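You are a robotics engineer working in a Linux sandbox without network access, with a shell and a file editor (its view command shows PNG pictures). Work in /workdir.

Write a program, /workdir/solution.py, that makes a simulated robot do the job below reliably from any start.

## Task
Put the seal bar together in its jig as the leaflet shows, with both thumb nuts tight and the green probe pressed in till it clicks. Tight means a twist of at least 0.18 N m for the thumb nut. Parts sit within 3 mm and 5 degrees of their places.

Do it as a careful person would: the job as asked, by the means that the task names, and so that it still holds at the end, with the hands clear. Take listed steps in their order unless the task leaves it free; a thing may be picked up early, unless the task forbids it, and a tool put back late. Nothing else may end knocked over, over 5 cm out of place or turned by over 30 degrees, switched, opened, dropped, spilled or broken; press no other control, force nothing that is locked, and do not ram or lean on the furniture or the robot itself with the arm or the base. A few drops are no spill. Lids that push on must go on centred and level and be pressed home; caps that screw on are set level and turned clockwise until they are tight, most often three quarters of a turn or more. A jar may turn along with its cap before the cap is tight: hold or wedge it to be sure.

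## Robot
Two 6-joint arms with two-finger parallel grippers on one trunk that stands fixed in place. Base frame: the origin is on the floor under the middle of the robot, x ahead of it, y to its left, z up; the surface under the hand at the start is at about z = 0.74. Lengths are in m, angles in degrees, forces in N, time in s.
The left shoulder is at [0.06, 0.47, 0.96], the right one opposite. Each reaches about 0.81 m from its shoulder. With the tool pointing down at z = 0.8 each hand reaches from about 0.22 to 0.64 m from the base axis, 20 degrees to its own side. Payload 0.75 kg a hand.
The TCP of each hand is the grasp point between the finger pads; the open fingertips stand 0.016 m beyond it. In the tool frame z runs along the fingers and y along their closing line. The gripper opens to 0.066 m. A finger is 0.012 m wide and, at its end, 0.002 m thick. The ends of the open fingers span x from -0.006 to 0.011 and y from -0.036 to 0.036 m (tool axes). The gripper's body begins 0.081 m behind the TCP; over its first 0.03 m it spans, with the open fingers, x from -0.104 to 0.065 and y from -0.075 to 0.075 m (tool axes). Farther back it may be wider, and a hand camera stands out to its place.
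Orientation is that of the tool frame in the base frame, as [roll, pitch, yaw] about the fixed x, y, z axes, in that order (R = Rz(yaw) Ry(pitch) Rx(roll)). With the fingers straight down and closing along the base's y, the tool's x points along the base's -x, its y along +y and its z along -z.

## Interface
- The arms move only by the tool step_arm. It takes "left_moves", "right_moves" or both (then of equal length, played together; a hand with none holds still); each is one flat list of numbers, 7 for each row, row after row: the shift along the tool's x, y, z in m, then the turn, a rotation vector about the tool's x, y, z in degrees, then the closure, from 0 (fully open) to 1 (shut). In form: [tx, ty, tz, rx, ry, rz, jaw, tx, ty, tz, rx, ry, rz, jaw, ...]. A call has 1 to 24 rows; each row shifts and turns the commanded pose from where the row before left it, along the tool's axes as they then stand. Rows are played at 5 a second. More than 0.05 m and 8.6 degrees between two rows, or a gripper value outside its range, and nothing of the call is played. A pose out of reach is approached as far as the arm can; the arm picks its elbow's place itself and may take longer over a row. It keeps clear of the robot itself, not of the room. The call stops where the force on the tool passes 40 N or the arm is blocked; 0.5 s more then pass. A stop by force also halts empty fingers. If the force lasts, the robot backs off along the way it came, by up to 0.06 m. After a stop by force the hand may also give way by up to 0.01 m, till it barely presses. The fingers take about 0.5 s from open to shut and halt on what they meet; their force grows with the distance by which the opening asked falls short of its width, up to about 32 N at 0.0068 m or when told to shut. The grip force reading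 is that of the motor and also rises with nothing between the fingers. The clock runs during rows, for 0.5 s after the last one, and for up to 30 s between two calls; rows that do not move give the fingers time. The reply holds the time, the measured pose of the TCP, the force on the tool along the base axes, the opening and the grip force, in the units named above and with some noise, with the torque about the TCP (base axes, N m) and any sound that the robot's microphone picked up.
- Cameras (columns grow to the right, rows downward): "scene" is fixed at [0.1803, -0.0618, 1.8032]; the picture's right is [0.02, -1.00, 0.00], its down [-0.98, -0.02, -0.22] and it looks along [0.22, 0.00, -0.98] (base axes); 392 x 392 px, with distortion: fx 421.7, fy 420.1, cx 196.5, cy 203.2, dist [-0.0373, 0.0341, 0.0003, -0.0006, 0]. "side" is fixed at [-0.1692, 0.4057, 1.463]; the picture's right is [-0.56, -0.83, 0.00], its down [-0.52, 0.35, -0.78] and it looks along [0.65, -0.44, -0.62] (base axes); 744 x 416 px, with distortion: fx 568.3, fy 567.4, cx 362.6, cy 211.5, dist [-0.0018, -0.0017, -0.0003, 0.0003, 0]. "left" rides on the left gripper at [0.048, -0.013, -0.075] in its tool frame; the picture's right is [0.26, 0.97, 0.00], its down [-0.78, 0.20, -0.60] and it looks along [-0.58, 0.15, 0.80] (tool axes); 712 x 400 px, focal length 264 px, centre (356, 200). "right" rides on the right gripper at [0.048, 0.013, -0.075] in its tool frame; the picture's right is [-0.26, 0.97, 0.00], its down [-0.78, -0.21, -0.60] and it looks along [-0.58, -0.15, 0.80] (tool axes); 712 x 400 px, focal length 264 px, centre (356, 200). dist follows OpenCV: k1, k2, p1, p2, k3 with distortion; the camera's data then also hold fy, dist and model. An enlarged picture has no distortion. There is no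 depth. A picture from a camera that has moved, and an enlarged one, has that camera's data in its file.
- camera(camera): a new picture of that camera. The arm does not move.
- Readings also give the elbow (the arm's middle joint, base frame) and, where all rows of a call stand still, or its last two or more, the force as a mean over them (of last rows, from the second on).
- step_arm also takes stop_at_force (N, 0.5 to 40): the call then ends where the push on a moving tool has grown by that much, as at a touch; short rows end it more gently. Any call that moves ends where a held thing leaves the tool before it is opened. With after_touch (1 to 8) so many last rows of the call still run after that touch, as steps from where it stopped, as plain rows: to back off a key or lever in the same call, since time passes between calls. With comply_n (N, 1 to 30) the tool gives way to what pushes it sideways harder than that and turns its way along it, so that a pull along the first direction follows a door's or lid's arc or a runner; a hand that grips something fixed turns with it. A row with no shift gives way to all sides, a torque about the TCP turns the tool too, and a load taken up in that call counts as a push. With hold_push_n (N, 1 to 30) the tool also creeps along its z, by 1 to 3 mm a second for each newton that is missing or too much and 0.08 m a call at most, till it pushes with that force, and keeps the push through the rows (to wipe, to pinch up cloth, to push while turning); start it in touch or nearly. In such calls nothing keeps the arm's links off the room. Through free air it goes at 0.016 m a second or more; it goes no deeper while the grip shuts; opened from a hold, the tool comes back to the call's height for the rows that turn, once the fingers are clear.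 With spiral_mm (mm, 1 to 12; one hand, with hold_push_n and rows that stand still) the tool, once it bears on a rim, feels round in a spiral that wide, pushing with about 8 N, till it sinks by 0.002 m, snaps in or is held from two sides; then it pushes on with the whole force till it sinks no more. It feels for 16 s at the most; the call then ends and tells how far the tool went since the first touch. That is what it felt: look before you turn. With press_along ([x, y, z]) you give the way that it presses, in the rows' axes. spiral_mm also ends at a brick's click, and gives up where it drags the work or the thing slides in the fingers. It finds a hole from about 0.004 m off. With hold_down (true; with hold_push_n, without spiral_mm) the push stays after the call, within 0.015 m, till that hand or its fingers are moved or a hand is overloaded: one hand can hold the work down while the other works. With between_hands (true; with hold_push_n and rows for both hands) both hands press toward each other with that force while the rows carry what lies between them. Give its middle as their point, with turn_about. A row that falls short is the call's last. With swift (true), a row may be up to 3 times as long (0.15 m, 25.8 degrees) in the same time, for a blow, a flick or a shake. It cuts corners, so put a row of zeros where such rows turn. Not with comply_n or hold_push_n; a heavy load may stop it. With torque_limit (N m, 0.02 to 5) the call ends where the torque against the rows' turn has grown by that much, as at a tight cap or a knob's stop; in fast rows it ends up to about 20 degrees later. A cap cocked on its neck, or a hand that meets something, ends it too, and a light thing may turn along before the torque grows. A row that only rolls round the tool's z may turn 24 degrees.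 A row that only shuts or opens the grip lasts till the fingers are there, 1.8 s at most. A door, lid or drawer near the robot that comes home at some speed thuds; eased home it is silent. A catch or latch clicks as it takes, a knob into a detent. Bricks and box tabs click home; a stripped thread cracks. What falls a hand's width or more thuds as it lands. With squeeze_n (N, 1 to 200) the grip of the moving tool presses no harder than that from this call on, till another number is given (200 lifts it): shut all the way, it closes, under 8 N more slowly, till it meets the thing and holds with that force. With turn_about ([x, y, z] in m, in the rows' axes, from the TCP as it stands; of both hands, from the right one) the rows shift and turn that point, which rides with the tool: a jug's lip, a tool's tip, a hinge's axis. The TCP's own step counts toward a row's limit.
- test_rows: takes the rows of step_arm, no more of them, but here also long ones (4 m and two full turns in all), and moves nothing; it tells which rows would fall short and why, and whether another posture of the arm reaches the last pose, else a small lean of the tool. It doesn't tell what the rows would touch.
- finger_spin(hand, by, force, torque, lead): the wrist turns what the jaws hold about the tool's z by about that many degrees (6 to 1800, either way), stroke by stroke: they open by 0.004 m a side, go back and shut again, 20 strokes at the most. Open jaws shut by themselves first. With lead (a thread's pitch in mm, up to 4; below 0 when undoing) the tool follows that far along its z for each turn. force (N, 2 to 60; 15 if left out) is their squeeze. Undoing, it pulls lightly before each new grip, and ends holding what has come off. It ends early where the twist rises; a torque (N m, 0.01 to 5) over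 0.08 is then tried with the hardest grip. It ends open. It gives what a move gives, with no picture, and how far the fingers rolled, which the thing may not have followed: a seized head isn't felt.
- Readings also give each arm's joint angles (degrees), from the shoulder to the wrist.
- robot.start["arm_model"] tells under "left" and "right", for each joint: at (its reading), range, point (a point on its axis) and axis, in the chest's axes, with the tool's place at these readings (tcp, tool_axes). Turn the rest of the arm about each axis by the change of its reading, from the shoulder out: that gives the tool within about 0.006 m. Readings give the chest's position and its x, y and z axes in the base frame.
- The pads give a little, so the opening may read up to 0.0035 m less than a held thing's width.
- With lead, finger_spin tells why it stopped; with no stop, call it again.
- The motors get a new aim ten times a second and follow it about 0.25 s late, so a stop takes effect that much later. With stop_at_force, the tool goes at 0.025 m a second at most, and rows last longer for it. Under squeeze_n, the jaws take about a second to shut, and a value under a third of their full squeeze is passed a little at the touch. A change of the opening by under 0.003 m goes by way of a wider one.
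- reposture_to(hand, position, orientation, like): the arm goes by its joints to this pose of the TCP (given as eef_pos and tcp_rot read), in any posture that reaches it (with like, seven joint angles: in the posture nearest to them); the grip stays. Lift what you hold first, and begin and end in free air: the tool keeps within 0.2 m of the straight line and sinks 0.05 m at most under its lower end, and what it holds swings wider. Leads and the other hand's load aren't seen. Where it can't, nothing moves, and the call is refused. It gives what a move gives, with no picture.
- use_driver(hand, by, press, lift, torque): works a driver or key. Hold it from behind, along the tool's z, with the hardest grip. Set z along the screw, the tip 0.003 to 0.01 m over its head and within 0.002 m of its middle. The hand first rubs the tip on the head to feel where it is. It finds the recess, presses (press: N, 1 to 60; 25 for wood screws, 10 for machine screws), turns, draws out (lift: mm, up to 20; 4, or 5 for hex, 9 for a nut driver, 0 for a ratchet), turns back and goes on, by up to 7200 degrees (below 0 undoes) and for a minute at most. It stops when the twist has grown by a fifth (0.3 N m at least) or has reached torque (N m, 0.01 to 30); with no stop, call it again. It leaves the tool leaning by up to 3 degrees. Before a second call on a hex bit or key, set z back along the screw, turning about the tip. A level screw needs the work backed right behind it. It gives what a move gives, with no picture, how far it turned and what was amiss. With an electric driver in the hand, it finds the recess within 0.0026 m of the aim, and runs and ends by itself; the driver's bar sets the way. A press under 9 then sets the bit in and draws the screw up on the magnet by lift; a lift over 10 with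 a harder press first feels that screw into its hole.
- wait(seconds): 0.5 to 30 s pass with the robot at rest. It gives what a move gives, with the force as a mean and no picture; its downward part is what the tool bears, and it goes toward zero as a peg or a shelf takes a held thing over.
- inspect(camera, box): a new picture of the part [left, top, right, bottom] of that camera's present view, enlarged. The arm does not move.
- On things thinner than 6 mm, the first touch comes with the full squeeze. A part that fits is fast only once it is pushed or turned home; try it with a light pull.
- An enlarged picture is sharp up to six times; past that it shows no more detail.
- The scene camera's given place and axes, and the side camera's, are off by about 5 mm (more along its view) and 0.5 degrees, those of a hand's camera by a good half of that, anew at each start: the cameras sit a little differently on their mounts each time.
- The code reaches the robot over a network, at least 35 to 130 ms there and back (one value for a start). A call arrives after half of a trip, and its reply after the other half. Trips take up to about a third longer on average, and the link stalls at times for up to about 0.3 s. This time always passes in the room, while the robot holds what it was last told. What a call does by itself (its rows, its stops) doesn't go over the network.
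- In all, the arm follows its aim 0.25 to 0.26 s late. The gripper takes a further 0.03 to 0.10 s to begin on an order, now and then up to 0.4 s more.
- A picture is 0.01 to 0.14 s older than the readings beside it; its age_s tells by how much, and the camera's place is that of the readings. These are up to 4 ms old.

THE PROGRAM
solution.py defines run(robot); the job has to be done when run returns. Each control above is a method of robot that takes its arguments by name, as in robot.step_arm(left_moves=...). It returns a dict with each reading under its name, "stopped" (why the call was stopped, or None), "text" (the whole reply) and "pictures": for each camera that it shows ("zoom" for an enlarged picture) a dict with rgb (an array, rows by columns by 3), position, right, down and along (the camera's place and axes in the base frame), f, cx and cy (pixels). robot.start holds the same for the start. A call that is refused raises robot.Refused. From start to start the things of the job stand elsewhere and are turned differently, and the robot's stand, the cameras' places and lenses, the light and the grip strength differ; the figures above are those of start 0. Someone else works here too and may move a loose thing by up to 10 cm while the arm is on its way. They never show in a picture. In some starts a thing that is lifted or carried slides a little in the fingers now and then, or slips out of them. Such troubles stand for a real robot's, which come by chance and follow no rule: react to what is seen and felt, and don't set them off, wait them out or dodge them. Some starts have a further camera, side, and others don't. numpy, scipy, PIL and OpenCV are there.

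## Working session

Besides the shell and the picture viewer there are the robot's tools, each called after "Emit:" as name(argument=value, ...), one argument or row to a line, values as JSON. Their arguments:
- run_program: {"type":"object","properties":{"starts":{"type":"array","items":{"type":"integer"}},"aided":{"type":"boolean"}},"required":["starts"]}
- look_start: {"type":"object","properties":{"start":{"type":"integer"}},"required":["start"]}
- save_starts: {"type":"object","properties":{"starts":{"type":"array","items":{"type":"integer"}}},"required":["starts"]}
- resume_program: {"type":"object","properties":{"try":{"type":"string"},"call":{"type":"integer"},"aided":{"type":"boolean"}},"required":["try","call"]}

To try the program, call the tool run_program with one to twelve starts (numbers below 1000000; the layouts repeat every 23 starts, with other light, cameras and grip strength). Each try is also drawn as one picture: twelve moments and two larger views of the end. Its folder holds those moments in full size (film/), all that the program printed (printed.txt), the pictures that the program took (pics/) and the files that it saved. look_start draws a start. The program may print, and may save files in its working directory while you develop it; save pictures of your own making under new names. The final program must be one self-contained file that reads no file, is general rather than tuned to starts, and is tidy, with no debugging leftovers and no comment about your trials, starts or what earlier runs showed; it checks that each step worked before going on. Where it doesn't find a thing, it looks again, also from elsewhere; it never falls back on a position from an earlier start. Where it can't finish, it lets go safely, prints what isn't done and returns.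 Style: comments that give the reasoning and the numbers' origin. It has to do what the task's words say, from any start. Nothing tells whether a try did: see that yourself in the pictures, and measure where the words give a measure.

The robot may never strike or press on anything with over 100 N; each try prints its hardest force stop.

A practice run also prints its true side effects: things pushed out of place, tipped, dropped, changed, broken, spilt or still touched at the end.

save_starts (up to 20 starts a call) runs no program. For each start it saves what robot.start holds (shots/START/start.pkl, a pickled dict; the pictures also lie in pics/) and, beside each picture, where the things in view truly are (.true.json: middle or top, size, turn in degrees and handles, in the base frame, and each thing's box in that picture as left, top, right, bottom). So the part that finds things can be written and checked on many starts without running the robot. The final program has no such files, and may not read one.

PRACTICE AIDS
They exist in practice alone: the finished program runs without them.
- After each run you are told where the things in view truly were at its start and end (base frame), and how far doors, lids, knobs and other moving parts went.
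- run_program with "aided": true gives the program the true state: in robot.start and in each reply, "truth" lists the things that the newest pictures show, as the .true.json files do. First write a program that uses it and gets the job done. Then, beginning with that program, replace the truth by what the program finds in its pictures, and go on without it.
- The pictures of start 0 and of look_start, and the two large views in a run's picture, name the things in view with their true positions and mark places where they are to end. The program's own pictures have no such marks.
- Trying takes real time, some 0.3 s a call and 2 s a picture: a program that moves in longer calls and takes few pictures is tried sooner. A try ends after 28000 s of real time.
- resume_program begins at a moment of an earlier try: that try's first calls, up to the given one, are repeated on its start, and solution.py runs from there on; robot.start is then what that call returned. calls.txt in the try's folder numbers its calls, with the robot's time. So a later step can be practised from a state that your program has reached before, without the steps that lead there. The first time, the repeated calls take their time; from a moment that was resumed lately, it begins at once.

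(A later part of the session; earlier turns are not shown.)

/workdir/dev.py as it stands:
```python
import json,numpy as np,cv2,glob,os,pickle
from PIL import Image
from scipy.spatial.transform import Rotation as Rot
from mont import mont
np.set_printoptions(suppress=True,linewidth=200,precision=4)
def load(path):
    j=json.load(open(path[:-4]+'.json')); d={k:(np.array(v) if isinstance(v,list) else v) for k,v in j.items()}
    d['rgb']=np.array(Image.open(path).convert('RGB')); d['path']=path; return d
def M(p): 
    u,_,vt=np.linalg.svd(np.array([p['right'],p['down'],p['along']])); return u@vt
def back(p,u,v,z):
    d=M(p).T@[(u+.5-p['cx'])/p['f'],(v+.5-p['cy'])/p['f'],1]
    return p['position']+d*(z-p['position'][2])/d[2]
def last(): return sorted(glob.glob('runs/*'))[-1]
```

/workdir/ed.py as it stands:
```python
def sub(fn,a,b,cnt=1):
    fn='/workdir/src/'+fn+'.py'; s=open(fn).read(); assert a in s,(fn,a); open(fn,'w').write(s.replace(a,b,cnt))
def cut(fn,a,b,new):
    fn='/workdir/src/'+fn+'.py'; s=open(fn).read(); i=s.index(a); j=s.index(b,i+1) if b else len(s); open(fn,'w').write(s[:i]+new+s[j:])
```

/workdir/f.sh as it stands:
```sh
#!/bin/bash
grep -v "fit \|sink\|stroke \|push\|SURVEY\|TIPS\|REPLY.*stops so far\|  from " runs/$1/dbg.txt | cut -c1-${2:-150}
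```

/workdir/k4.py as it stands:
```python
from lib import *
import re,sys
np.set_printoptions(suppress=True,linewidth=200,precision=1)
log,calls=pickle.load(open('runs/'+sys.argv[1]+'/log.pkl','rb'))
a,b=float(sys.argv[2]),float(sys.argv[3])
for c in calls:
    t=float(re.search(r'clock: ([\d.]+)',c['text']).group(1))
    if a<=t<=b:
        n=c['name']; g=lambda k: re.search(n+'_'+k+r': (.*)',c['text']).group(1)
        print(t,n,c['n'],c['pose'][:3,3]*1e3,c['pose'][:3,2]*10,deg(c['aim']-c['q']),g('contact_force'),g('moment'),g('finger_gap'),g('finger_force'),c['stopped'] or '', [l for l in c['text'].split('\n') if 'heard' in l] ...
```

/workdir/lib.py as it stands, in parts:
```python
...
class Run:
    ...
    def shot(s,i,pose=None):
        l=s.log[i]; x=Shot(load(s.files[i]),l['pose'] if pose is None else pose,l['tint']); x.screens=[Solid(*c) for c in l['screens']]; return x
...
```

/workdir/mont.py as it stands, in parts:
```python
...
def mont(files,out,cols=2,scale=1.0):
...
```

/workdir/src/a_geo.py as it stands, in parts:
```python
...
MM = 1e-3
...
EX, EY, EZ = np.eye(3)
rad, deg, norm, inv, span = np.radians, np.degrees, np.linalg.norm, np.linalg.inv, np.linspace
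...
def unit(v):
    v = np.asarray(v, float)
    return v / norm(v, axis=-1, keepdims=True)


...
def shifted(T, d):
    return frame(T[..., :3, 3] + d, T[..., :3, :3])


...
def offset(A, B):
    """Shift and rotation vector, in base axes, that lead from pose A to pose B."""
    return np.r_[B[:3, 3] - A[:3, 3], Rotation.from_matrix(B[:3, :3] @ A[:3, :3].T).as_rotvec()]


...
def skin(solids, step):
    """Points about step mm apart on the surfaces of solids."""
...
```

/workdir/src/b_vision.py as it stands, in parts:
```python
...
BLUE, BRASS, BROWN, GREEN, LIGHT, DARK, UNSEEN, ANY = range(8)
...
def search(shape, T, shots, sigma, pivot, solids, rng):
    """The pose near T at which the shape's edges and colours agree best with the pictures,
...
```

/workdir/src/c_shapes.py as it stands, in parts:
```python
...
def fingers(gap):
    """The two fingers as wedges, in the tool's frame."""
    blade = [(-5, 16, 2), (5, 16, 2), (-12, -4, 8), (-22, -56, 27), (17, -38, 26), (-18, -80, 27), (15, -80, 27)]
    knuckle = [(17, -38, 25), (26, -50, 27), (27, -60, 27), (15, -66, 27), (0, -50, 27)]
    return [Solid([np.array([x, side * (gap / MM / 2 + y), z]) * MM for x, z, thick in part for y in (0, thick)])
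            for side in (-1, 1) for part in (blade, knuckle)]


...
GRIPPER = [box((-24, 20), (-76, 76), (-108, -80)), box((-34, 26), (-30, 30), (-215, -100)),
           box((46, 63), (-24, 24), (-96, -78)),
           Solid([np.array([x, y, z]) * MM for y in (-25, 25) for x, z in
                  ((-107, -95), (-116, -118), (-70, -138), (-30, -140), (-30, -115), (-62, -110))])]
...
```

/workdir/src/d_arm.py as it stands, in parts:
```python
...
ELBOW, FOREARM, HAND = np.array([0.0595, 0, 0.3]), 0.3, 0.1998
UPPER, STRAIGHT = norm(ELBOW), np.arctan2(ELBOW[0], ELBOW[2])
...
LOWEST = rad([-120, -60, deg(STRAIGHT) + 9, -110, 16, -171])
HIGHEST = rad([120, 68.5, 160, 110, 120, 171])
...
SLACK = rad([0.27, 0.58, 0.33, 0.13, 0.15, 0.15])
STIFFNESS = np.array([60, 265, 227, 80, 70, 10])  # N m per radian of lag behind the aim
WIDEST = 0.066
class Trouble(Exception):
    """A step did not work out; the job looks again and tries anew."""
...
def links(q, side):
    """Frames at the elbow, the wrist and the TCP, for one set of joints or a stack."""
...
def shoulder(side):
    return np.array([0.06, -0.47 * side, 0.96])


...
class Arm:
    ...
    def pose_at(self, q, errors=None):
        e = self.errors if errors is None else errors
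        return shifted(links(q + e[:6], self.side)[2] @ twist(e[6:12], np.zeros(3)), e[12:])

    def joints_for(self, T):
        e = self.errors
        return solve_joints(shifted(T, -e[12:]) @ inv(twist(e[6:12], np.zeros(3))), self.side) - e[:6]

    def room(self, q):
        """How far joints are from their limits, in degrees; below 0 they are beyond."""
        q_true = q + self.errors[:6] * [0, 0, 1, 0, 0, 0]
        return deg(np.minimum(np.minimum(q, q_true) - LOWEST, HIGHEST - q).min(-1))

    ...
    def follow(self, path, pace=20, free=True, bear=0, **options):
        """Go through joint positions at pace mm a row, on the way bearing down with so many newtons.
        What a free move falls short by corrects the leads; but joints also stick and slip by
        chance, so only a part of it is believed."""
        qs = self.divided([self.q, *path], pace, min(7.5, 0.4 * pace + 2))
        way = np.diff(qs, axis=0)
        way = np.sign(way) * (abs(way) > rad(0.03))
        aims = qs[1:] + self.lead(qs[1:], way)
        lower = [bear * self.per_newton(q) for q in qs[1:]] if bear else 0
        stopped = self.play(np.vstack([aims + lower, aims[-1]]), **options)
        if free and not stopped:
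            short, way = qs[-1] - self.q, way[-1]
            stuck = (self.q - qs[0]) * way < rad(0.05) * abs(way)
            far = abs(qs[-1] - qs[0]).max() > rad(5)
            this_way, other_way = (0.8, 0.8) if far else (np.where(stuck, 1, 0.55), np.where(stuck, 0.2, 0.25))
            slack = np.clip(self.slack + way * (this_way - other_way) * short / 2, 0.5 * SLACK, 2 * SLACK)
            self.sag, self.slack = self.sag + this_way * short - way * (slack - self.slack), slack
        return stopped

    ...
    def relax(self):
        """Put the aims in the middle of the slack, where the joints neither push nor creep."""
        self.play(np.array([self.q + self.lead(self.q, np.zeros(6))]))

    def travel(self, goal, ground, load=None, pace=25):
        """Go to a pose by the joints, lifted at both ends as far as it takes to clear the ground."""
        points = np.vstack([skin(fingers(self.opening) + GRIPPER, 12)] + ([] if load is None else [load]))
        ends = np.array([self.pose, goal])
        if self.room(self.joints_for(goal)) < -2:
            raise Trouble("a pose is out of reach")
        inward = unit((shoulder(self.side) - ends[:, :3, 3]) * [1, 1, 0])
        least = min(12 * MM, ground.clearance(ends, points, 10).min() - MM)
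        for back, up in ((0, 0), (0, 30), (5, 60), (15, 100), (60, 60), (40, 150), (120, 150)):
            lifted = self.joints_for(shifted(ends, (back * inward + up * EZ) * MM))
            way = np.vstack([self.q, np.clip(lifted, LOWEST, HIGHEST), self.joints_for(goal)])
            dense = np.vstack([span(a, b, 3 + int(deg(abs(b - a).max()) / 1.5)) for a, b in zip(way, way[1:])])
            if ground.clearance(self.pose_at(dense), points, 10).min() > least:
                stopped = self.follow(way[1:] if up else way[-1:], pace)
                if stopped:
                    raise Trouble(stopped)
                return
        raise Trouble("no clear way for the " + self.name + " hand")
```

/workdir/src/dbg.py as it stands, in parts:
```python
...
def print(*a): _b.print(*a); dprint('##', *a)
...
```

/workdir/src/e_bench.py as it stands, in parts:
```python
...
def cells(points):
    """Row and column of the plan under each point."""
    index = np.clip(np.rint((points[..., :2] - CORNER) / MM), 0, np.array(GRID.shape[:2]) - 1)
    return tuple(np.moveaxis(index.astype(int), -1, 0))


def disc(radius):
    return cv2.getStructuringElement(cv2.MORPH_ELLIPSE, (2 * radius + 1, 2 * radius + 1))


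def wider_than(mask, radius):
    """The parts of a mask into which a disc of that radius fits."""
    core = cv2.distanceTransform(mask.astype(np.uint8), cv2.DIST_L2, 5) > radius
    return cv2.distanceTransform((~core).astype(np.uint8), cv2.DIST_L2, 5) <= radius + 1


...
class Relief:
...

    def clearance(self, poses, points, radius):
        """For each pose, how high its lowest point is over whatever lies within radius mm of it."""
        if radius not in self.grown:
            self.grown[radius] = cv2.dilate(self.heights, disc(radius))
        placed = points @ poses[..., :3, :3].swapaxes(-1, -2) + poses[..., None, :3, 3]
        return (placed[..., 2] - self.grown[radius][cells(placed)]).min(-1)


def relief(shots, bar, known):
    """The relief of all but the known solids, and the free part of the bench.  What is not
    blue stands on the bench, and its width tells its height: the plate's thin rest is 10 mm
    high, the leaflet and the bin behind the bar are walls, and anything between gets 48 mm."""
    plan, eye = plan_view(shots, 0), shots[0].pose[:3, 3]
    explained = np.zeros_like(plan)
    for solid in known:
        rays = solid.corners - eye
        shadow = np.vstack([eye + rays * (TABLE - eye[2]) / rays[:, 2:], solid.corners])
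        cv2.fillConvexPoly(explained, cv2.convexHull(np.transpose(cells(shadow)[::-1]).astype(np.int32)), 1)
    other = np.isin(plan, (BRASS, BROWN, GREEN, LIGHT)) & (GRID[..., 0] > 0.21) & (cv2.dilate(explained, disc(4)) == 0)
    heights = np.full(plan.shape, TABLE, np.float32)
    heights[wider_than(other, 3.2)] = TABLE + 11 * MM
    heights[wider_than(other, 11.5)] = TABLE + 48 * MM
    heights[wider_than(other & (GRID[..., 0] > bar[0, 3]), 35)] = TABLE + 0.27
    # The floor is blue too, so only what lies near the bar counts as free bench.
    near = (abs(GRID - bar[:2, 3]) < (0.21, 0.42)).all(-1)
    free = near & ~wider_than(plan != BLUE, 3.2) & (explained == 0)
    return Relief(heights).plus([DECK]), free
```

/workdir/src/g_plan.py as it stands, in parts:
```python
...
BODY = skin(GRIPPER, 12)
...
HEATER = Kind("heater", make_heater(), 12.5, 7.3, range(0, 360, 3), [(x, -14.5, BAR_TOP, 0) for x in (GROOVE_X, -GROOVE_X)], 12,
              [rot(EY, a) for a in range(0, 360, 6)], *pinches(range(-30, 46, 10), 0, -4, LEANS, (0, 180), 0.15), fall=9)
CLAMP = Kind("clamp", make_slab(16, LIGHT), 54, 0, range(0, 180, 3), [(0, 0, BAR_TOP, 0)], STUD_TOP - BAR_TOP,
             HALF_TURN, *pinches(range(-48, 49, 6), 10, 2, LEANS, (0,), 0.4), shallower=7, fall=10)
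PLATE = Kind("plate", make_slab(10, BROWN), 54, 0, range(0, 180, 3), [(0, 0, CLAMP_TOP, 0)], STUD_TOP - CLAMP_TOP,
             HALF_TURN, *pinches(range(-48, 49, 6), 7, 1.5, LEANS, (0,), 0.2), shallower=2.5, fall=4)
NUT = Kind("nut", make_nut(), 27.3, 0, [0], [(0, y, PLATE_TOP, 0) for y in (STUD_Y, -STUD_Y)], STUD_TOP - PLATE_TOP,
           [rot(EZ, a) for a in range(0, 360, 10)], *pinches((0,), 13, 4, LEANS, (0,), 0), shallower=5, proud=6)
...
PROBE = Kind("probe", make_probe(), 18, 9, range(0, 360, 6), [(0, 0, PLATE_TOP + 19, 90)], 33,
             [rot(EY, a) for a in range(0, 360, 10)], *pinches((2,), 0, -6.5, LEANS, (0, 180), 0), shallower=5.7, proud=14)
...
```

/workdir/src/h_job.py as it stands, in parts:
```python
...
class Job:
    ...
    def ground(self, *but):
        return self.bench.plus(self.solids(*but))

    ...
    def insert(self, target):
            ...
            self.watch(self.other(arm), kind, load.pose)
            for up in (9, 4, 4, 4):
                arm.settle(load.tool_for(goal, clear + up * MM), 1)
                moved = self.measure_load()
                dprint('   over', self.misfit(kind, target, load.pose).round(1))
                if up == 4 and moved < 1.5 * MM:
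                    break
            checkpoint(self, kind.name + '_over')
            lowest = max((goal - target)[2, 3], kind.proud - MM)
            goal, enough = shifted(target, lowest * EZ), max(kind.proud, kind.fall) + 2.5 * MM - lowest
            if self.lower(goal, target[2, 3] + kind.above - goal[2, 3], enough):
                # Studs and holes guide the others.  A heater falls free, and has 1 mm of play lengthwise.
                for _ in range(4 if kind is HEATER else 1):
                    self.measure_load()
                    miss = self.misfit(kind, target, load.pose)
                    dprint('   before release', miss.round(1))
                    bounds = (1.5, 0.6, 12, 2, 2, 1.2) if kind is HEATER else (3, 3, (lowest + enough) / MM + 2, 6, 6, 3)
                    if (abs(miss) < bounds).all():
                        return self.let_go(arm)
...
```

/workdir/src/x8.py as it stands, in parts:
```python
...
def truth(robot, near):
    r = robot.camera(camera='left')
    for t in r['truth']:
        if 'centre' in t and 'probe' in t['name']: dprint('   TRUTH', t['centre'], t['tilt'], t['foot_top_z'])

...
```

```bash
cd /workdir; cat > m1.py <<'E'
from lib import *
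import re,sys
np.set_printoptions(suppress=True,linewidth=200,precision=1)
for d in sorted(glob.glob('runs/'+sys.argv[1]+'_start*')):
    if not os.path.exists(d+'/log.pkl'): continue
    log,calls=pickle.load(open(d+'/log.pkl','rb')); tr=pickle.load(open(d+'/truth.pkl','rb'))
    nums=[(int(l.split()[0]),float(l.split()[1])) for l in open(d+'/calls.txt') if l[0].isdigit()]
    T=lambda c: float(re.search(r'clock: ([\d.]+)',c['text']).group(1))
    G=lambda c: float(re.search(c['name']+r'_finger_gap: ([\d.]+)',c['text']).group(1))
    for i,c in enumerate(calls):
        if c['stopped'] and 'held thing' in c['stopped']:
            print(d,T(c),c['stopped'][:30])
            for k in calls[max(0,i-3):i+2]: print('    ',T(k),k['name'],k['n'],k['pose'][:3,3]*1e3,G(k),[l for l in k['text'].split('\n') if 'heard' in l])
            n=min(n for n,t in nums if t>=T(c)-.05)
            nxt=[t for t in tr if t[0]>n][:4]
            seen={}
            for t in nxt:
                for x in t[2]: seen[str(x.get('name'))+str(x.get('middle'))]=x
            print('    ',[(x.get('name'),x.get('middle'),x.get('turn')) for x in seen.values()])
E
python3 m1.py 023 | cut -c1-700; python3 -c "
import pickle
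t=pickle.load(open('/workdir/runs/023_start0/truth.pkl','rb')); print(t[0][2][0])"
```

```text
runs/023_start0 360.8 stopped in row 7 (right hand):
     355.9 right 5 [ 408.1 -104.5  761.4] 0.0242 []
     356.7 right 1 [ 408.6 -104.7  761.3] 0.0242 []
     358.5 right 5 [ 409.4 -103.8  761.4] 0.0114 []
     360.8 right 7 [ 408.7 -104.8  784.3] 0.0 []
     361.7 right 1 [ 409.6 -103.8  784.4] 0.0 []
     [('cartridge heater', None, None), ('heater clamp', None, None), ('insulating plate', None, None), ('thumb nut', None, None), ('temperature probe', None, None)]
runs/023_start10 1751.8 stopped in row 9 (left hand): 
     1731.5 left 3 [535.8  33.8 816.7] 0.0397 []
     1739.7 left 35 [527.7  20.3 816.1] 0.0397 []
     1741.4 left 3 [527.   19.7 816.2] 0.0264 []
     1751.8 left 35 [542.2  44.9 810.1] 0.0 []
     1754.0 left 3 [549.1  50.4 810.3] 0.04 []
     [('cartridge heater', None, None), ('heater clamp', None, None), ('insulating plate', None, None), ('thumb nut', None, None), ('temperature probe', None, None), ('seal bar', None, None), ('leaflet', None, None)]
runs/023_start19 549.4 stopped in row 8 (left hand): 
     538.0 left 1 [462.2 267.2 759. ] 0.0241 []
     539.8 left 5 [461.9 267.2 759. ] 0.0115 []
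     541.8 left 7 [459.4 268.8 782.2] 0.0115 []
     549.4 left 33 [592.7  60.6 814.8] 0.0001 []
     550.2 left 1 [595.3  60.2 824.6] 0.0001 []
     [('cartridge heater', None, None), ('heater clamp', None, None), ('insulating plate', None, None), ('thumb nut', None, None), ('temperature probe', None, None)]
runs/023_start19 695.0 stopped in row 10 (left hand):
     688.5 left 1 [458.2 170.4 760.5] 0.0245 []
     690.3 left 5 [458.3 170.5 760.6] 0.0113 []
     692.2 left 7 [458.5 170.5 785.2] 0.0113 []
     695.0 left 23 [508.9 126.  813.5] 0.0001 []
     695.8 left 1 [507.9 126.5 813.2] 0.0001 []
     [('cartridge heater', None, None), ('heater clamp', None, None), ('insulating plate', None, None), ('thumb nut', None, None), ('temperature probe', None, None)]
runs/023_start8 638.7 stopped in row 1 (left hand): 
     634.1 left 1 [489.3  87.3 759. ] 0.0243 []
     635.9 left 5 [489.4  86.7 759.3] 0.0115 []
     637.8 left 7 [488.3  87.4 784.4] 0.0 []
     638.7 left 1 [488.1  87.  784.7] 0.0 []
     640.3 left 4 [488.   87.7 784.2] 0.0081 []
     [('cartridge heater', None, None), ('heater clamp', None, None), ('insulating plate', None, None), ('thumb nut', None, None), ('temperature probe', None, None)]
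runs/023_start8 770.2 stopped in row 17 (left hand):
     762.3 left 1 [431.4 146.8 760.7] 0.0245 []
     764.1 left 5 [431.9 146.  761.3] 0.0114 []
     766.0 left 7 [431.  147.3 786.6] 0.0114 []
     770.2 left 28 [517.2  69.9 812.9] 0.0 []
     771.0 left 1 [517.2  69.7 819.1] 0.0 []
     []
{'name': 'cartridge heater', 'centre': [0.519, 0.24, 0.76], 'size': [0.182, 0.017, 0.017], 'yaw': -90.0, 'tilt': 11, 'foot_top_z': [0.75, 0.77]}
```

```bash
cd /workdir; cat > m2.py <<'E'
from lib import *
import re,sys
np.set_printoptions(suppress=True,linewidth=200,precision=2)
S=[];M=[]
for d in sorted(glob.glob('runs/023_start*'))+sorted(glob.glob('runs/022_start*')):
    if not os.path.exists(d+'/log.pkl'): continue
    log,calls=pickle.load(open(d+'/log.pkl','rb'))
    for c in calls:
        side=1 if c['name']=='right' else -1
        q=c['q']; out=UPPER*np.sin(q[1]+STRAIGHT)+FOREARM*np.sin(q[1]+q[2])-.42
        sag=c['edges'].mean(0); sag[1]+=rad(3.8)*out
        S.append(deg(sag))
        if c['n']>=8 and not c['stopped'] and abs(c['q']-c['q0']).max()>rad(5):
            # distance of aim-q from the dead band
            e=c['aim']-q; ex=e-np.clip(e,c['edges'].min(0),c['edges'].max(0))
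            t=float(re.search(r'clock: ([\d.]+)',c['text']).group(1))
            M.append((norm(offset(links(q,side)[2],links(q+ex,side)[2])[:3])*1e3,d[5:],t,c['name'],deg(ex).round(1).tolist(),re.search(c['name']+r'_finger_gap: ([\d.]+)',c['text']).group(1)))
S=np.array(S); print(np.percentile(S,[0,.1,1,10,50,90,99,99.9,100],axis=0))
m=np.array([x[0] for x in M]); print(len(m),np.percentile(m,[50,90,99,99.5]))
for x in sorted(M,reverse=True)[:25]: print(x)
E
python3 m2.py
```

```text
[[-4.71 -5.19 -6.94 -2.39 -4.8  -2.22]
 [-1.49 -2.92 -5.25 -1.85 -3.1  -1.76]
 [-0.99 -2.09 -3.27 -1.3  -2.22 -1.21]
 [-0.42 -1.11 -0.7  -0.67 -1.05 -0.6 ]
 [-0.04 -0.37  0.26 -0.08 -0.29  0.06]
 [ 0.24  0.44  1.7   0.74  0.4   0.64]
 [ 3.39  1.5   3.76  1.54  1.72  1.29]
 [ 5.9   2.09  5.53  2.41  2.99  2.24]
 [ 6.84  2.36  8.37  2.99  3.7   2.54]]
1858 [ 2.72  7.07 17.17 21.31]
(np.float64(67.57213359838478), '023_start9', 489.9, 'left', [-6.1, 0.0, 0.0, -1.2, -0.0, 1.6], '0.0116')
(np.float64(50.42479303268875), '023_start0', 298.4, 'left', [4.5, 0.7, -0.5, 1.8, -0.8, -0.8], '0.0115')
(np.float64(33.55079994370557), '023_start0', 259.0, 'left', [-2.6, 0.0, -0.0, -1.2, -0.2, 0.0], '0.0115')
(np.float64(33.04966473872055), '023_start7', 681.4, 'left', [-3.1, 0.0, -0.5, -1.3, 0.0, 0.8], '0.0114')
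(np.float64(32.42966963705408), '022_start11', 1576.9, 'right', [0.0, -0.5, 6.6, -0.4, -3.3, 2.5], '0.0406')
(np.float64(31.72566545240619), '022_start11', 1504.6, 'right', [0.0, -0.4, 6.3, -0.3, -3.1, 2.1], '0.0401')
(np.float64(25.260844748199947), '023_start12', 593.2, 'right', [-0.3, -0.2, 4.5, 0.4, -1.8, 0.9], '0.0657')
(np.float64(22.87919454353256), '023_start5', 508.6, 'right', [1.9, 0.8, -1.3, 0.2, 0.6, 0.5], '0.0116')
(np.float64(21.81534274535133), '022_start11', 1640.8, 'right', [0.0, 0.5, -4.2, -0.8, 3.0, 1.0], '0.0133')
(np.float64(21.354857641978573), '022_start11', 1612.5, 'right', [0.0, 0.0, 3.7, -0.2, -1.7, 2.1], '0.0402')
(np.float64(21.207564098771286), '023_start10', 1307.6, 'left', [0.0, -0.3, 4.4, 0.1, -2.9, -0.8], '0.0402')
(np.float64(20.769218327670558), '022_start10', 1201.5, 'left', [0.0, -0.7, 4.9, 0.4, -3.0, -0.9], '0.0403')
(np.float64(20.574287523010636), '022_start11', 1541.1, 'right', [0.0, 0.0, 3.6, -0.4, -1.9, 1.9], '0.0402')
(np.float64(19.592099595154842), '023_start5', 719.9, 'right', [1.3, 0.0, 0.5, 2.0, -0.5, -0.5], '0.0116')
(np.float64(18.370738979588538), '022_start11', 1676.8, 'right', [0.0, 0.3, -3.4, -0.7, 2.2, 0.8], '0.0133')
(np.float64(18.33728518288902), '023_start12', 657.5, 'left', [0.0, 0.0, 3.4, 0.0, -1.9, 0.5], '0.0402')
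(np.float64(18.28137886139205), '023_start12', 645.6, 'right', [0.0, 1.2, -3.8, -0.4, 1.8, -0.7], '0.0657')
(np.float64(18.221314657166154), '023_start9', 468.9, 'left', [1.5, 0.0, 0.0, 0.0, 0.0, 0.0], '0.0116')
(np.float64(17.343782285436237), '022_start11', 1648.8, 'right', [0.0, 0.0, 3.0, 0.0, -1.8, 1.3], '0.0399')
(np.float64(17.03793067603699), '022_start11', 1496.6, 'right', [0.0, 0.0, -3.0, -1.1, 2.1, 1.7], '0.0129')
(np.float64(16.993522886704877), '022_start11', 1446.1, 'right', [0.0, 0.0, 2.9, -0.5, -0.7, 1.6], '0.0396')
(np.float64(16.325677471176885), '023_start4', 3129.4, 'right', [1.2, 0.0, 1.4, 0.5, 0.0, -0.4], '0.0216')
(np.float64(16.116777196791887), '022_start3', 1084.3, 'left', [0.5, 0.0, 2.8, -0.1, -1.8, 2.3], '0.026')
(np.float64(15.89270281506095), '023_start4', 2856.9, 'right', [0.3, -0.5, 3.7, 0.0, -1.6, -0.2], '0.0262')
(np.float64(15.55602611444303), '022_start3', 1019.2, 'left', [0.2, 0.0, 2.9, -0.2, -2.0, 2.3], '0.0263')
```

```bash
cd /workdir; ./f.sh 023_start12 | tail -42; echo; ./f.sh 023_start10 | grep -B12 -A6 "fingers missed" | head -40;  ./f.sh 023_start11 | head -12
```

```text
   place mark [18.6666] raised 0.0
MOVE probe left 36 direct [-48.  51.  71. -20.  45.  64.] [-0.      0.0065  0.0102  1.    ]
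   at pick [-1.7  0.1  0.6 -0.1  0.4  0.2] 0.8
   gap 0.0165 held [-1.6694  1.8134 12.5539]
   place mark [18.6272] raised 0.0
   over [ 1.   1.5 41.3 -2.   2.5 -0. ]
   over [-0.3  0.3 36.3  0.3  0.1  0. ]
CHECKPOINT probe_over 1107 clock 2061.1
## While fitting the probe: a move is out of reach
CHECKPOINT trouble 1107 clock 2061.1
   place mark [18.592] raised 0.0
MOVE probe left 36 direct [-53.  45.  85. -22.  36.  62.] [0.     0.0065 0.0102 1.    ]
   at pick [-0.2 -0.2  0.8  0.3 -0.2 -0.4] -0.7
   gap 0.0168 held [-1.4423  0.2358 12.55  ]
   place mark [18.5408] raised 0.0
   over [ 0.9  1.4 40.8 -1.   2.9 -0. ]
   over [-0.2  0.3 36.  -0.3  0.1 -0. ]
CHECKPOINT probe_over 1160 clock 2147.7
## While fitting the probe: a move is out of reach
CHECKPOINT trouble 1160 clock 2147.7
   place mark [16.9547] raised 0.0
MOVE probe left 35 direct [-52.  42.  91.  -5.  26.  21.] [0.     0.0065 0.0102 1.    ]
   at pick [ 0.6 -1.5  0.6 -0.1 -0.1 -0.1] -1.9
   gap 0.0163 held [-0.1232  0.2075 11.8649]
   place mark [18.6044] raised 0.0
   over [ 1.3  1.8 40.1 -0.7  2.2  0. ]
   over [-0.5 -0.  35.   0.8  0.1 -0. ]
CHECKPOINT probe_over 1220 clock 2243.5
## While fitting the probe: a move is out of reach
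CHECKPOINT trouble 1220 clock 2243.5
   place mark [18.6861] raised 0.0
MOVE probe left 36 direct [ -54.   48.   79.  -21.   37. -121.] [-0.      0.0065  0.0102  1.    ]
   at pick [-0.3 -0.4  1.  -0.1  0.2  0. ] -0.1
   gap 0.0163 held [ 1.0212 -0.3433 12.6263]
   place mark [18.6833] raised 0.0
   over [-0.7 -0.6 42.7 -0.4 -1.3 -0. ]
   over [-1.3  0.3 35.2 -0.2  0.8 -0. ]
CHECKPOINT probe_over 1276 clock 2341.9
## While fitting the probe: a move is out of reach
CHECKPOINT trouble 1276 clock 2341.9
   place mark [16.5829] raised 0.0
## Not fitted: probe

   gap 0.0538 held [-2.4142  0.1077 18.0825]
   place mark [18.652] raised 0.0
   over [-2.4  0.6 29.5 -0.4  1.7 -0.1]
   over [ 0.5 -0.2 27.4  0.   0.1 -0.2]
CHECKPOINT plate_over 377 clock 540.2
   CAUGHT 10.42348510697444
   before release [ 0.7  0.5  0.1 -0.1 -0.9 -0.1]
SEATED plate [ 0.   0.6 -0.4 -0.2 -0.4 -0.2] 0.92
CHECKPOINT left3 405 clock 569.0
MOVE nut left 37 direct [-40.  35. 101.   3.  53.   7.] [ 0.0007 -0.0008  0.0205  1.    ]
   at pick [-0.5 -0.2  1.1  0.1  0.1 -0.2] -0.3
   gap 0.0 held [-2.1505  0.4723 21.5953]
## While fitting the nut: the fingers missed it
CHECKPOINT trouble 421 clock 596.5
MOVE nut left 37 direct [-40.  28. 115.  -1.  46. -11.] [ 0.0009 -0.0005  0.0205  1.    ]
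   at pick [-0.5  0.1 -1.   0.1  0.2 -0.1] 1.3
   gap 0.0268 held [-2.1944  0.1089 19.4417]
   place mark [18.5778] raised 0.0
   over [-0.6  0.9 23.7 -0.3  0.1 -0. ]
MOVE nut left 32 [0.4  0.02 0.74] [-39.  63.  49.  17.  48. 137.] [-0.0039  0.0007  0.0205  1.    ]
   at pick [ 1.1  0.2 -0.7  0.2  0.1 -0.1] -0.5
   gap 0.0 held [-6.6782  0.4668 18.7889]
## While making room: the fingers missed it
CHECKPOINT trouble 81 clock 155.7
CHECKPOINT left7 98 clock 170.5
MOVE heater left 24 direct [ -3.  53.  71. -50.  64. -71.] [0.     0.0096 0.0115 1.    ]
   at pick [ 0.5 -0.6  4.  -0.1 -0.2 -0.1] 0.2
   gap 0.0116 held [-3.0607  0.551  17.6052]
   place mark [12.5043] raised 1.580546199410393
   over [-0.5  1.2 22.2  1.6  0.  -0.4]
   over [-1.2  0.6 13.9  0.1  0.   0.3]
```

```bash
cd /workdir; grep -v "fit \|sink" runs/023_start10/dbg.txt | grep -B14 -A22 "held thing" | cut -c1-160; python3 k4.py 023_start10 1715 1775 | cut -c1-220
```

```text
   stroke 4.43 0.18 0.0264 [ 0.2  2.3 -0.3  0.6 -0.   2.1] False
      from [ 0.7  1.  -2.5  0.   0.1  0.3]
   stroke 4.73 0.12 0.026 [ 0.3  1.9 -1.9  0.6 -0.   1.9] False
      from [ 0.2  1.  -0.5  0.3 -0.2  0.1]
   stroke 5.03 0.16 0.0264 [ 0.4  1.7 -0.6  0.6  0.1  2.2] False
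      from [-0.1  0.2 -0.5 -0.1 -0.   0.5]
   stroke 5.33 0.13 0.0262 [ 0.7  3.7 -0.4  0.8  0.   2. ] False
      from [1.1 0.9 1.3 0.2 0.1 0.1]
   stroke 5.62 0.16 0.0265 [ 0.1  0.6  1.1  0.6 -0.   2.7] False
      from [ 0.7  0.4 -1.5 -0.1 -0.2  0.3]
   stroke 5.91 0.18 0.0264 [ 0.   3.5 -0.8  0.8 -0.2  3.1] False
      from [-0.8  0.4  0.5  0.4 -0.3 -0.2]
   stroke 6.2 0.25 0.0257 [2.1 7.5 0.9 0.9 0.8 3.4] False
      from [-0.6 -0.2  0.4 -0.2 -0.   0.2]
   STOP left stopped in row 9 (left hand): the held thing left the tool; the commanded pose is now the measured one
   REPLY 1751.8 ['stopped in row 9 (left hand): the held thing left the tool; the commanded pose is now the measured one']
   stroke 6.46 -0.12 0.0 [ 8.9 19.2 -5.8  1.  -0.1 18. ] True
   twist [0.09 0.09 0.1  0.08 0.09 0.09 0.07 0.08 0.08 0.07] [0.36 0.34 0.28 0.27 0.21 0.18 0.14 0.28 0.39]
SEATED nut [-0.6 -0.3  0.3  0.3  0.5  0. ] 0.7
CHECKPOINT left1 955 clock 1808.6
SURVEY [('probe', [147.0, -289.0, 9.0])]
MOVE probe right 30 direct [ 15.  64.  47.  26.  50. 122.] [0.     0.0073 0.01   1.    ]
   at pick [ 0.4 -0.5  5.2 -0.1  0.2  0.5] 3.6
   gap 0.0165 held [-0.3864 -0.5015 16.9952]
   place mark [16.9703] raised 0.0
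   over [-4.6  0.6 38.7  0.3  0.5 -0. ]
   over [-1.   0.7 36.6  0.2 -0.  -0. ]
CHECKPOINT probe_over 1010 clock 1889.0
## While fitting the probe: a move is out of reach
CHECKPOINT trouble 1010 clock 1889.0
   place mark [13.9858] raised 0.0
SURVEY [('probe', [-129.0, -19.0, 9.0])]
MOVE probe left 36 direct [-55.  42.  89.  17.  33. 140.] [-0.      0.0057  0.0102  1.    ]
   at pick [-0.8 -0.1 -1.5  0.4  0.3  0.2] -0.4
   gap 0.0165 held [ 3.0786 -0.4071 10.3797]
   place mark [18.0231] raised 0.0
   over [ 0.1 -0.8 43.4 -0.2  0.3  0. ]
   over [-1.5  1.1 33.2 -0.2  0.5 -0. ]
1718.6 left 35 [526.5  19.4 816.9] [ 5.8  1.  -8.1] [-0.2 -1.9  4.5 -0.  -2.4 -1.3] [-8.3, 12.3, 1.8] [0.01, -0.08, -0.11] 0.0403 0.1  []
1720.0 left 3 [526.8  20.3 816.4] [ 5.8  1.1 -8. ] [-0.1 -1.7  3.8 -0.6 -2.1 -0.6] [5.1, -8.7, 4.2] [0.22, 0.2, 0.08] 0.0269 28.0  []
1729.7 left 35 [535.3  33.2 816.8] [-0.6 -5.7 -8.2] [ 0.1  0.4  0.3 -0.6 -0.1  1.7] [-16.3, 12.4, 5.5] [-0.03, -0.15, 0.25] 0.0257 27.9  []
1731.5 left 3 [535.8  33.8 816.7] [-0.6 -5.7 -8.2] [ 0.1  0.4  0.2 -0.7 -0.   1.7] [3.1, -2.1, 0.0] [0.07, 0.12, -0.03] 0.0397 0.1  []
1739.7 left 35 [527.7  20.3 816.1] [ 5.8  1.  -8.1] [-0.2 -1.8  4.2 -0.2 -2.3 -1. ] [-7.7, 12.6, 1.8] [0.01, -0.1, -0.09] 0.0397 0.1  []
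1741.4 left 3 [527.   19.7 816.2] [ 5.8  1.  -8.1] [-0.2 -1.8  4.3 -0.  -2.3 -0.8] [-5.1, 8.3, 1.6] [-0.2, -0.07, -0.16] 0.0264 28.5  []
1751.8 left 35 [542.2  44.9 810.1] [ 1.  -5.7 -8.2] [0. 0. 0. 0. 0. 0.] [9.0, -4.6, -0.4] [-0.01, 0.13, -0.12] 0.0 22.1 stopped in row 9 (left hand): the held thing left the tool; the commanded pose is now the measured o
1754.0 left 3 [549.1  50.4 810.3] [ 1.2 -5.6 -8.2] [-0.7 -0.   0.  -0.1  0.5  0. ] [4.8, -2.0, 0.2] [0.02, -0.02, 0.09] 0.04 0.1  []
1761.8 left 33 [523.3  22.7 818.7] [ 5.8  1.  -8.1] [-0.1  0.8 -0.4 -0.3 -0.6  0. ] [-8.7, 12.2, 2.1] [0.04, -0.05, -0.08] 0.04 0.1  []
1762.7 left 2 [527.9  21.9 815.8] [ 5.9  0.6 -8.1] [ 0.4 -1.2  0.8 -0.5 -1.   0.6] [9.0, -13.2, -4.4] [0.04, -0.01, 0.1] 0.04 0.1  []
1764.2 left 4 [528.   22.1 816. ] [ 5.9  0.6 -8.1] [ 0.4 -1.2  0.7 -0.5 -0.9  0.6] [8.8, -13.0, -3.7] [0.02, 0.02, 0.1] 0.04 0.1  []
1765.2 left 2 [526.7  20.7 816. ] [ 5.9  0.2 -8.1] [ 0.5 -1.1  0.5 -0.8 -0.8  0.7] [9.4, -13.7, -2.8] [0.03, 0.0, 0.09] 0.04 0.0  []
1766.1 left 2 [525.8  21.1 815.3] [ 5.9 -0.2 -8.1] [ 0.6 -1.   0.4 -0.9 -0.9  1.2] [8.0, -11.6, -3.9] [0.05, -0.03, 0.09] 0.04 0.0  []
1767.1 left 2 [525.9  22.2 815.7] [ 5.9 -0.6 -8.1] [ 0.6 -0.8  0.1 -1.  -0.6  1.4] [7.5, -12.2, -3.8] [0.08, -0.03, 0.1] 0.04 0.0  []
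1768.1 left 2 [525.9  22.8 815.6] [ 5.8 -1.  -8.1] [ 0.5 -0.7  0.1 -0.8 -0.6  1. ] [6.4, -10.4, -3.6] [-0.01, -0.05, 0.08] 0.04 0.1  []
1769.0 left 2 [526.   23.  815.1] [ 5.7 -1.4 -8.1] [ 0.5 -0.9  0.4 -0.8 -0.9  1.2] [7.8, -10.1, -3.9] [0.08, 0.03, 0.09] 0.04 0.2  []
1770.0 left 2 [525.2  23.4 815.5] [ 5.6 -1.8 -8.1] [ 0.6 -0.8  0.3 -0.8 -0.9  1.4] [7.5, -10.7, -3.0] [0.06, 0.01, 0.09] 0.04 0.0  []
1771.0 left 2 [525.9  23.7 815.6] [ 5.5 -2.2 -8.1] [ 0.6 -0.7  0.1 -1.5 -0.6  2.1] [6.8, -10.2, -3.6] [0.12, 0.04, 0.07] 0.04 0.1  []
1772.2 left 3 [525.7  23.4 815.7] [ 5.3 -2.6 -8.1] [ 0.7 -0.7  0.2 -1.3 -0.6  1.8] [6.3, -8.3, -4.0] [0.03, 0.03, 0.08] 0.04 0.2  []
1773.3 left 3 [528.2  24.5 815.8] [ 5.1 -2.9 -8.1] [ 0.5 -1.   0.7 -1.2 -0.9  1.4] [6.6, -9.0, -3.3] [0.08, 0.07, 0.08] 0.04 0.2  []
1774.6 left 3 [526.7  23.8 815.8] [ 4.9 -3.3 -8.1] [ 0.6 -0.8  0.5 -1.  -0.6  1.3] [7.2, -9.9, -4.0] [0.04, 0.08, 0.07] 0.04 0.0  []
```

```bash
cd /workdir; cp -r src bak/src_1500; cat ed.py; python3 - <<'E'
from ed import *
sub('h_job',"""            lowest = max((goal - target)[2, 3], kind.proud - MM)
            goal, enough = shifted(target, lowest * EZ), max(kind.proud, kind.fall) + 2.5 * MM - lowest
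""","""            lowest = max((goal - target)[2, 3], kind.proud - MM)
            goal, enough = shifted(goal, (lowest - (goal - target)[2, 3]) * EZ), max(kind.proud, kind.fall) + 2.5 * MM - lowest
""")
cut('d_arm',"    def travel(self",None,'''    def travel(self, goal, ground, load=None, pace=25):
        """Go to a pose by the joints, lifted at both ends as far as it takes to clear the ground.
        Only on the way up and down may it pass things as closely as it does at those ends."""
        if self.room(self.joints_for(goal)) < -2:
            raise Trouble("a pose is out of reach")
        points = np.vstack([skin(fingers(self.opening), 6), skin(GRIPPER, 12)] + ([] if load is None else [load]))

        def clearance(a, b, radius):
            return ground.clearance(self.pose_at(span(a, b, 3 + int(deg(abs(b - a).max()) / 0.7))), points, radius).min()

        def lifts(end):
            q, inward = self.joints_for(end), unit((shoulder(self.side) - end[:3, 3]) * [1, 1, 0])
            least = min(clearance(q, q, 2), 3 * MM) - 2 * MM
            for back, up in ((0, 0), (0, 15), (0, 30), (5, 45), (10, 60), (20, 100), (60, 60), (40, 150), (120, 150)):
                lifted = np.clip(self.joints_for(shifted(end, (back * inward + up * EZ) * MM)), LOWEST, HIGHEST) if up else q
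                if clearance(lifted, lifted, 10) > 12 * MM and clearance(q, lifted, 2) > least:
                    yield back + up, [lifted]

        for (rise, first), (fall, last) in sorted(product(lifts(self.pose), lifts(goal)), key=lambda way: way[0][0] + way[1][0]):
            if clearance(*first, *last, 10) > 12 * MM:
                stopped = self.follow(first * (rise > 0) + last * (fall > 0) + [self.joints_for(goal)], pace)
                if stopped:
                    raise Trouble(stopped)
                return
        raise Trouble("no clear way for the " + self.name + " hand")
''')
sub('d_arm',"""            short, way = qs[-1] - self.q, way[-1]
""","""            short, way = qs[-1] - self.q, way[-1]
            # The waist bears no weight, so only an obstacle holds it back by 15 mm.
            if abs(short[0]) > rad(1.5):
                self.relax()
                return "the " + self.name + " hand has met something"
""")
sub('d_arm',"""            self.sag, self.slack = self.sag + this_way * short - way * (slack - self.slack), slack
""","""            self.sag = np.clip(self.sag + this_way * short - way * (slack - self.slack), -MOST_SAG, MOST_SAG)
            self.slack = slack
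""")
sub('d_arm',"STIFFNESS =","MOST_SAG = rad([1, 3, 6, 2.5, 3.5, 2.5])        # a longer lag comes from a touch, not from the load\nSTIFFNESS =")
cut('e_bench',"    def clearance(self","def relief(",'''    def clearance(self, poses, points, radius):
        """For each pose, how high its lowest point is over whatever lies within radius mm of it.
        A negative radius lets it slip past rims."""
        if radius not in self.grown:
            self.grown[radius] = (cv2.dilate if radius > 0 else cv2.erode)(self.heights, disc(abs(radius)))
        lowest = []
        for batch in np.array_split(poses.reshape(-1, 4, 4), 1 + poses.size // 1600):
            placed = points @ batch[:, :3, :3].swapaxes(1, 2) + batch[:, None, :3, 3]
            lowest.append((placed[..., 2] - self.grown[radius][cells(placed)]).min(1))
        return np.concatenate(lowest).reshape(poses.shape[:-2])


''')
sub('e_bench',"free = near & ~wider_than(plan != BLUE, 3.2) & (explained == 0)","free = near & ~wider_than((plan != BLUE) & (cv2.dilate(explained, disc(4)) == 0), 3.2)")
E
python3 - <<'E'
from lib import *
print(len(skin(fingers(.03),6)),len(skin(fingers(.03),5)),len(BODY),[len(k.skin) for k in (HEATER,CLAMP,PLATE,NUT,PROBE)],[len(k.grips) for k in (HEATER,CLAMP,PLATE,NUT,PROBE)])
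import time
t=time.time(); skin(fingers(.03),6); print(time.time()-t); t=time.time(); skin(GRIPPER,12); print(time.time()-t)
E
ls runs/023_start19/*.bin runs/023_start8/*.bin; cat dev.py mont.py show.py
```

```text
def sub(fn,a,b,cnt=1):
    fn='/workdir/src/'+fn+'.py'; s=open(fn).read(); assert a in s,(fn,a); open(fn,'w').write(s.replace(a,b,cnt))
def cut(fn,a,b,new):
    fn='/workdir/src/'+fn+'.py'; s=open(fn).read(); i=s.index(a); j=s.index(b,i+1) if b else len(s); open(fn,'w').write(s[:i]+new+s[j:])
1398 2262 1145 [443, 1322, 1122, 213, 322] [454, 482, 484, 29, 58]
0.006799221038818359
0.003945827484130859
runs/023_start19/cp_heater_over_115.bin
runs/023_start19/cp_heater_over_180.bin
runs/023_start19/cp_heater_over_243.bin
runs/023_start19/cp_heater_over_307.bin
runs/023_start19/cp_heater_over_415.bin
runs/023_start19/cp_heater_over_520.bin
runs/023_start19/cp_left7_73.bin
runs/023_start19/cp_trouble_115.bin
runs/023_start19/cp_trouble_180.bin
runs/023_start19/cp_trouble_243.bin
runs/023_start19/cp_trouble_307.bin
runs/023_start19/cp_trouble_352.bin
runs/023_start19/cp_trouble_415.bin
runs/023_start19/cp_trouble_463.bin
runs/023_start19/cp_trouble_520.bin
runs/023_start8/cp_heater_over_115.bin
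runs/023_start8/cp_heater_over_185.bin
runs/023_start8/cp_heater_over_255.bin
runs/023_start8/cp_heater_over_327.bin
runs/023_start8/cp_heater_over_388.bin
runs/023_start8/cp_heater_over_475.bin
runs/023_start8/cp_left7_73.bin
runs/023_start8/cp_trouble_115.bin
runs/023_start8/cp_trouble_185.bin
runs/023_start8/cp_trouble_255.bin
runs/023_start8/cp_trouble_327.bin
runs/023_start8/cp_trouble_388.bin
runs/023_start8/cp_trouble_430.bin
runs/023_start8/cp_trouble_475.bin
runs/023_start8/cp_trouble_517.bin
import json,numpy as np,cv2,glob,os,pickle
from PIL import Image
from scipy.spatial.transform import Rotation as Rot
from mont import mont
np.set_printoptions(suppress=True,linewidth=200,precision=4)
def load(path):
    j=json.load(open(path[:-4]+'.json')); d={k:(np.array(v) if isinstance(v,list) else v) for k,v in j.items()}
    d['rgb']=np.array(Image.open(path).convert('RGB')); d['path']=path; return d
def M(p): 
    u,_,vt=np.linalg.svd(np.array([p['right'],p['down'],p['along']])); return u@vt
def back(p,u,v,z):
    d=M(p).T@[(u+.5-p['cx'])/p['f'],(v+.5-p['cy'])/p['f'],1]
    return p['position']+d*(z-p['position'][2])/d[2]
def last(): return sorted(glob.glob('runs/*'))[-1]
import sys
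from PIL import Image,ImageDraw
import os
def mont(files,out,cols=2,scale=1.0):
    ims=[Image.open(f).convert('RGB') if isinstance(f,str) else Image.fromarray(f) for f in files]
    ims=[i.resize((int(i.width*scale),int(i.height*scale)),Image.LANCZOS) if scale!=1 else i for i in ims]
    w=max(i.width for i in ims);h=max(i.height for i in ims)
    M=Image.new('RGB',(w*cols,h*((len(ims)+cols-1)//cols)))
    for k,(i,f) in enumerate(zip(ims,files)):
        if isinstance(f,str): ImageDraw.Draw(i).text((3,3),os.path.basename(f),fill='red')
        M.paste(i,((k%cols)*w,(k//cols)*h))
    M.save(out)
if __name__=='__main__':
    mont(sys.argv[4:],sys.argv[1],int(sys.argv[2]),float(sys.argv[3]))
from lib import *
import sys
r=Run(sys.argv[1]); mont([r.show(int(i),len(sys.argv[2])>1) for i in sys.argv[4:]],'v/a.png',int(sys.argv[2][0]),float(sys.argv[3]))
```

```bash
cd /workdir; cat > m3.py <<'E'
from lib import *
import sys
def surveys(r):
    out=[]
    for i,l in enumerate(r.log):
        if l['camera']=='scene' and l['fits'] and l['fits'][0]['name'] in('RACK','STAND') and l['fits'][0]['group'][0]==i: out.append(i)
    return out
if __name__=='__main__':
    r=Run('023_start19'); S=surveys(r); print(S)
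    ims=[]
    for a,b in ((S[-4],S[-3]),(S[-2],S[-1])):
        for k in (0,2):
            A,B=r.shot(a+k),r.shot(b+k)
            d=abs(cv2.GaussianBlur(A.rgb-B.rgb,(0,0),1)).max(2); print(np.percentile(d,[50,90,95,99]),(A.rgb/(B.rgb+1)).mean())
            ims+=[B.rgb.astype(np.uint8),np.dstack([np.clip(d*5,0,255).astype(np.uint8)]*3)]
    mont(ims,'v/a.png',4,1)
E
python3 m3.py
```

```text
[5, 32, 43, 64, 85, 106, 127, 140, 168, 187]
[0.5624 0.9634 1.0897 1.3459] 0.98491335
[0.5726 1.0024 1.1631 1.666 ] 0.98340577
[0.5613 0.9653 1.1011 1.3815] 0.9849931
[0.5674 0.9864 1.1338 1.489 ] 0.9832657
```

View /workdir/v/a.png

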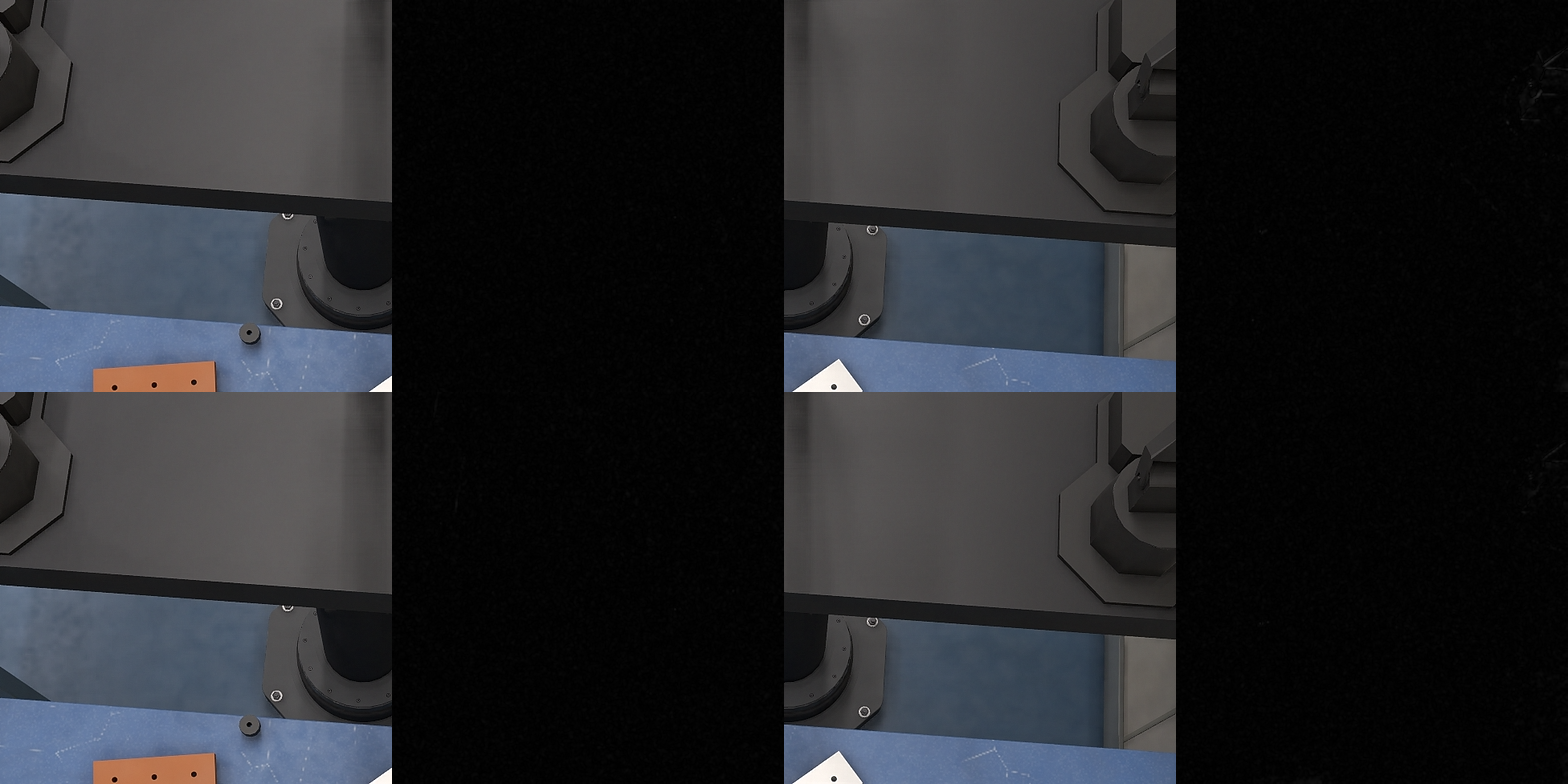

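```bash
cd /workdir; sed -i 's/for k in (0,2)/for k in (1,3)/' m3.py; python3 m3.py
```

```text
[5, 32, 43, 64, 85, 106, 127, 140, 168, 187]
[0.5706 1.0192 1.2174 3.7877] 0.99127465
[ 0.6513  2.6     8.9972 70.6158] 0.9922096
[0.5545 0.9594 1.1005 1.451 ] 0.9913953
[ 0.5992  1.3144  4.8503 64.3651] 0.9941351
```

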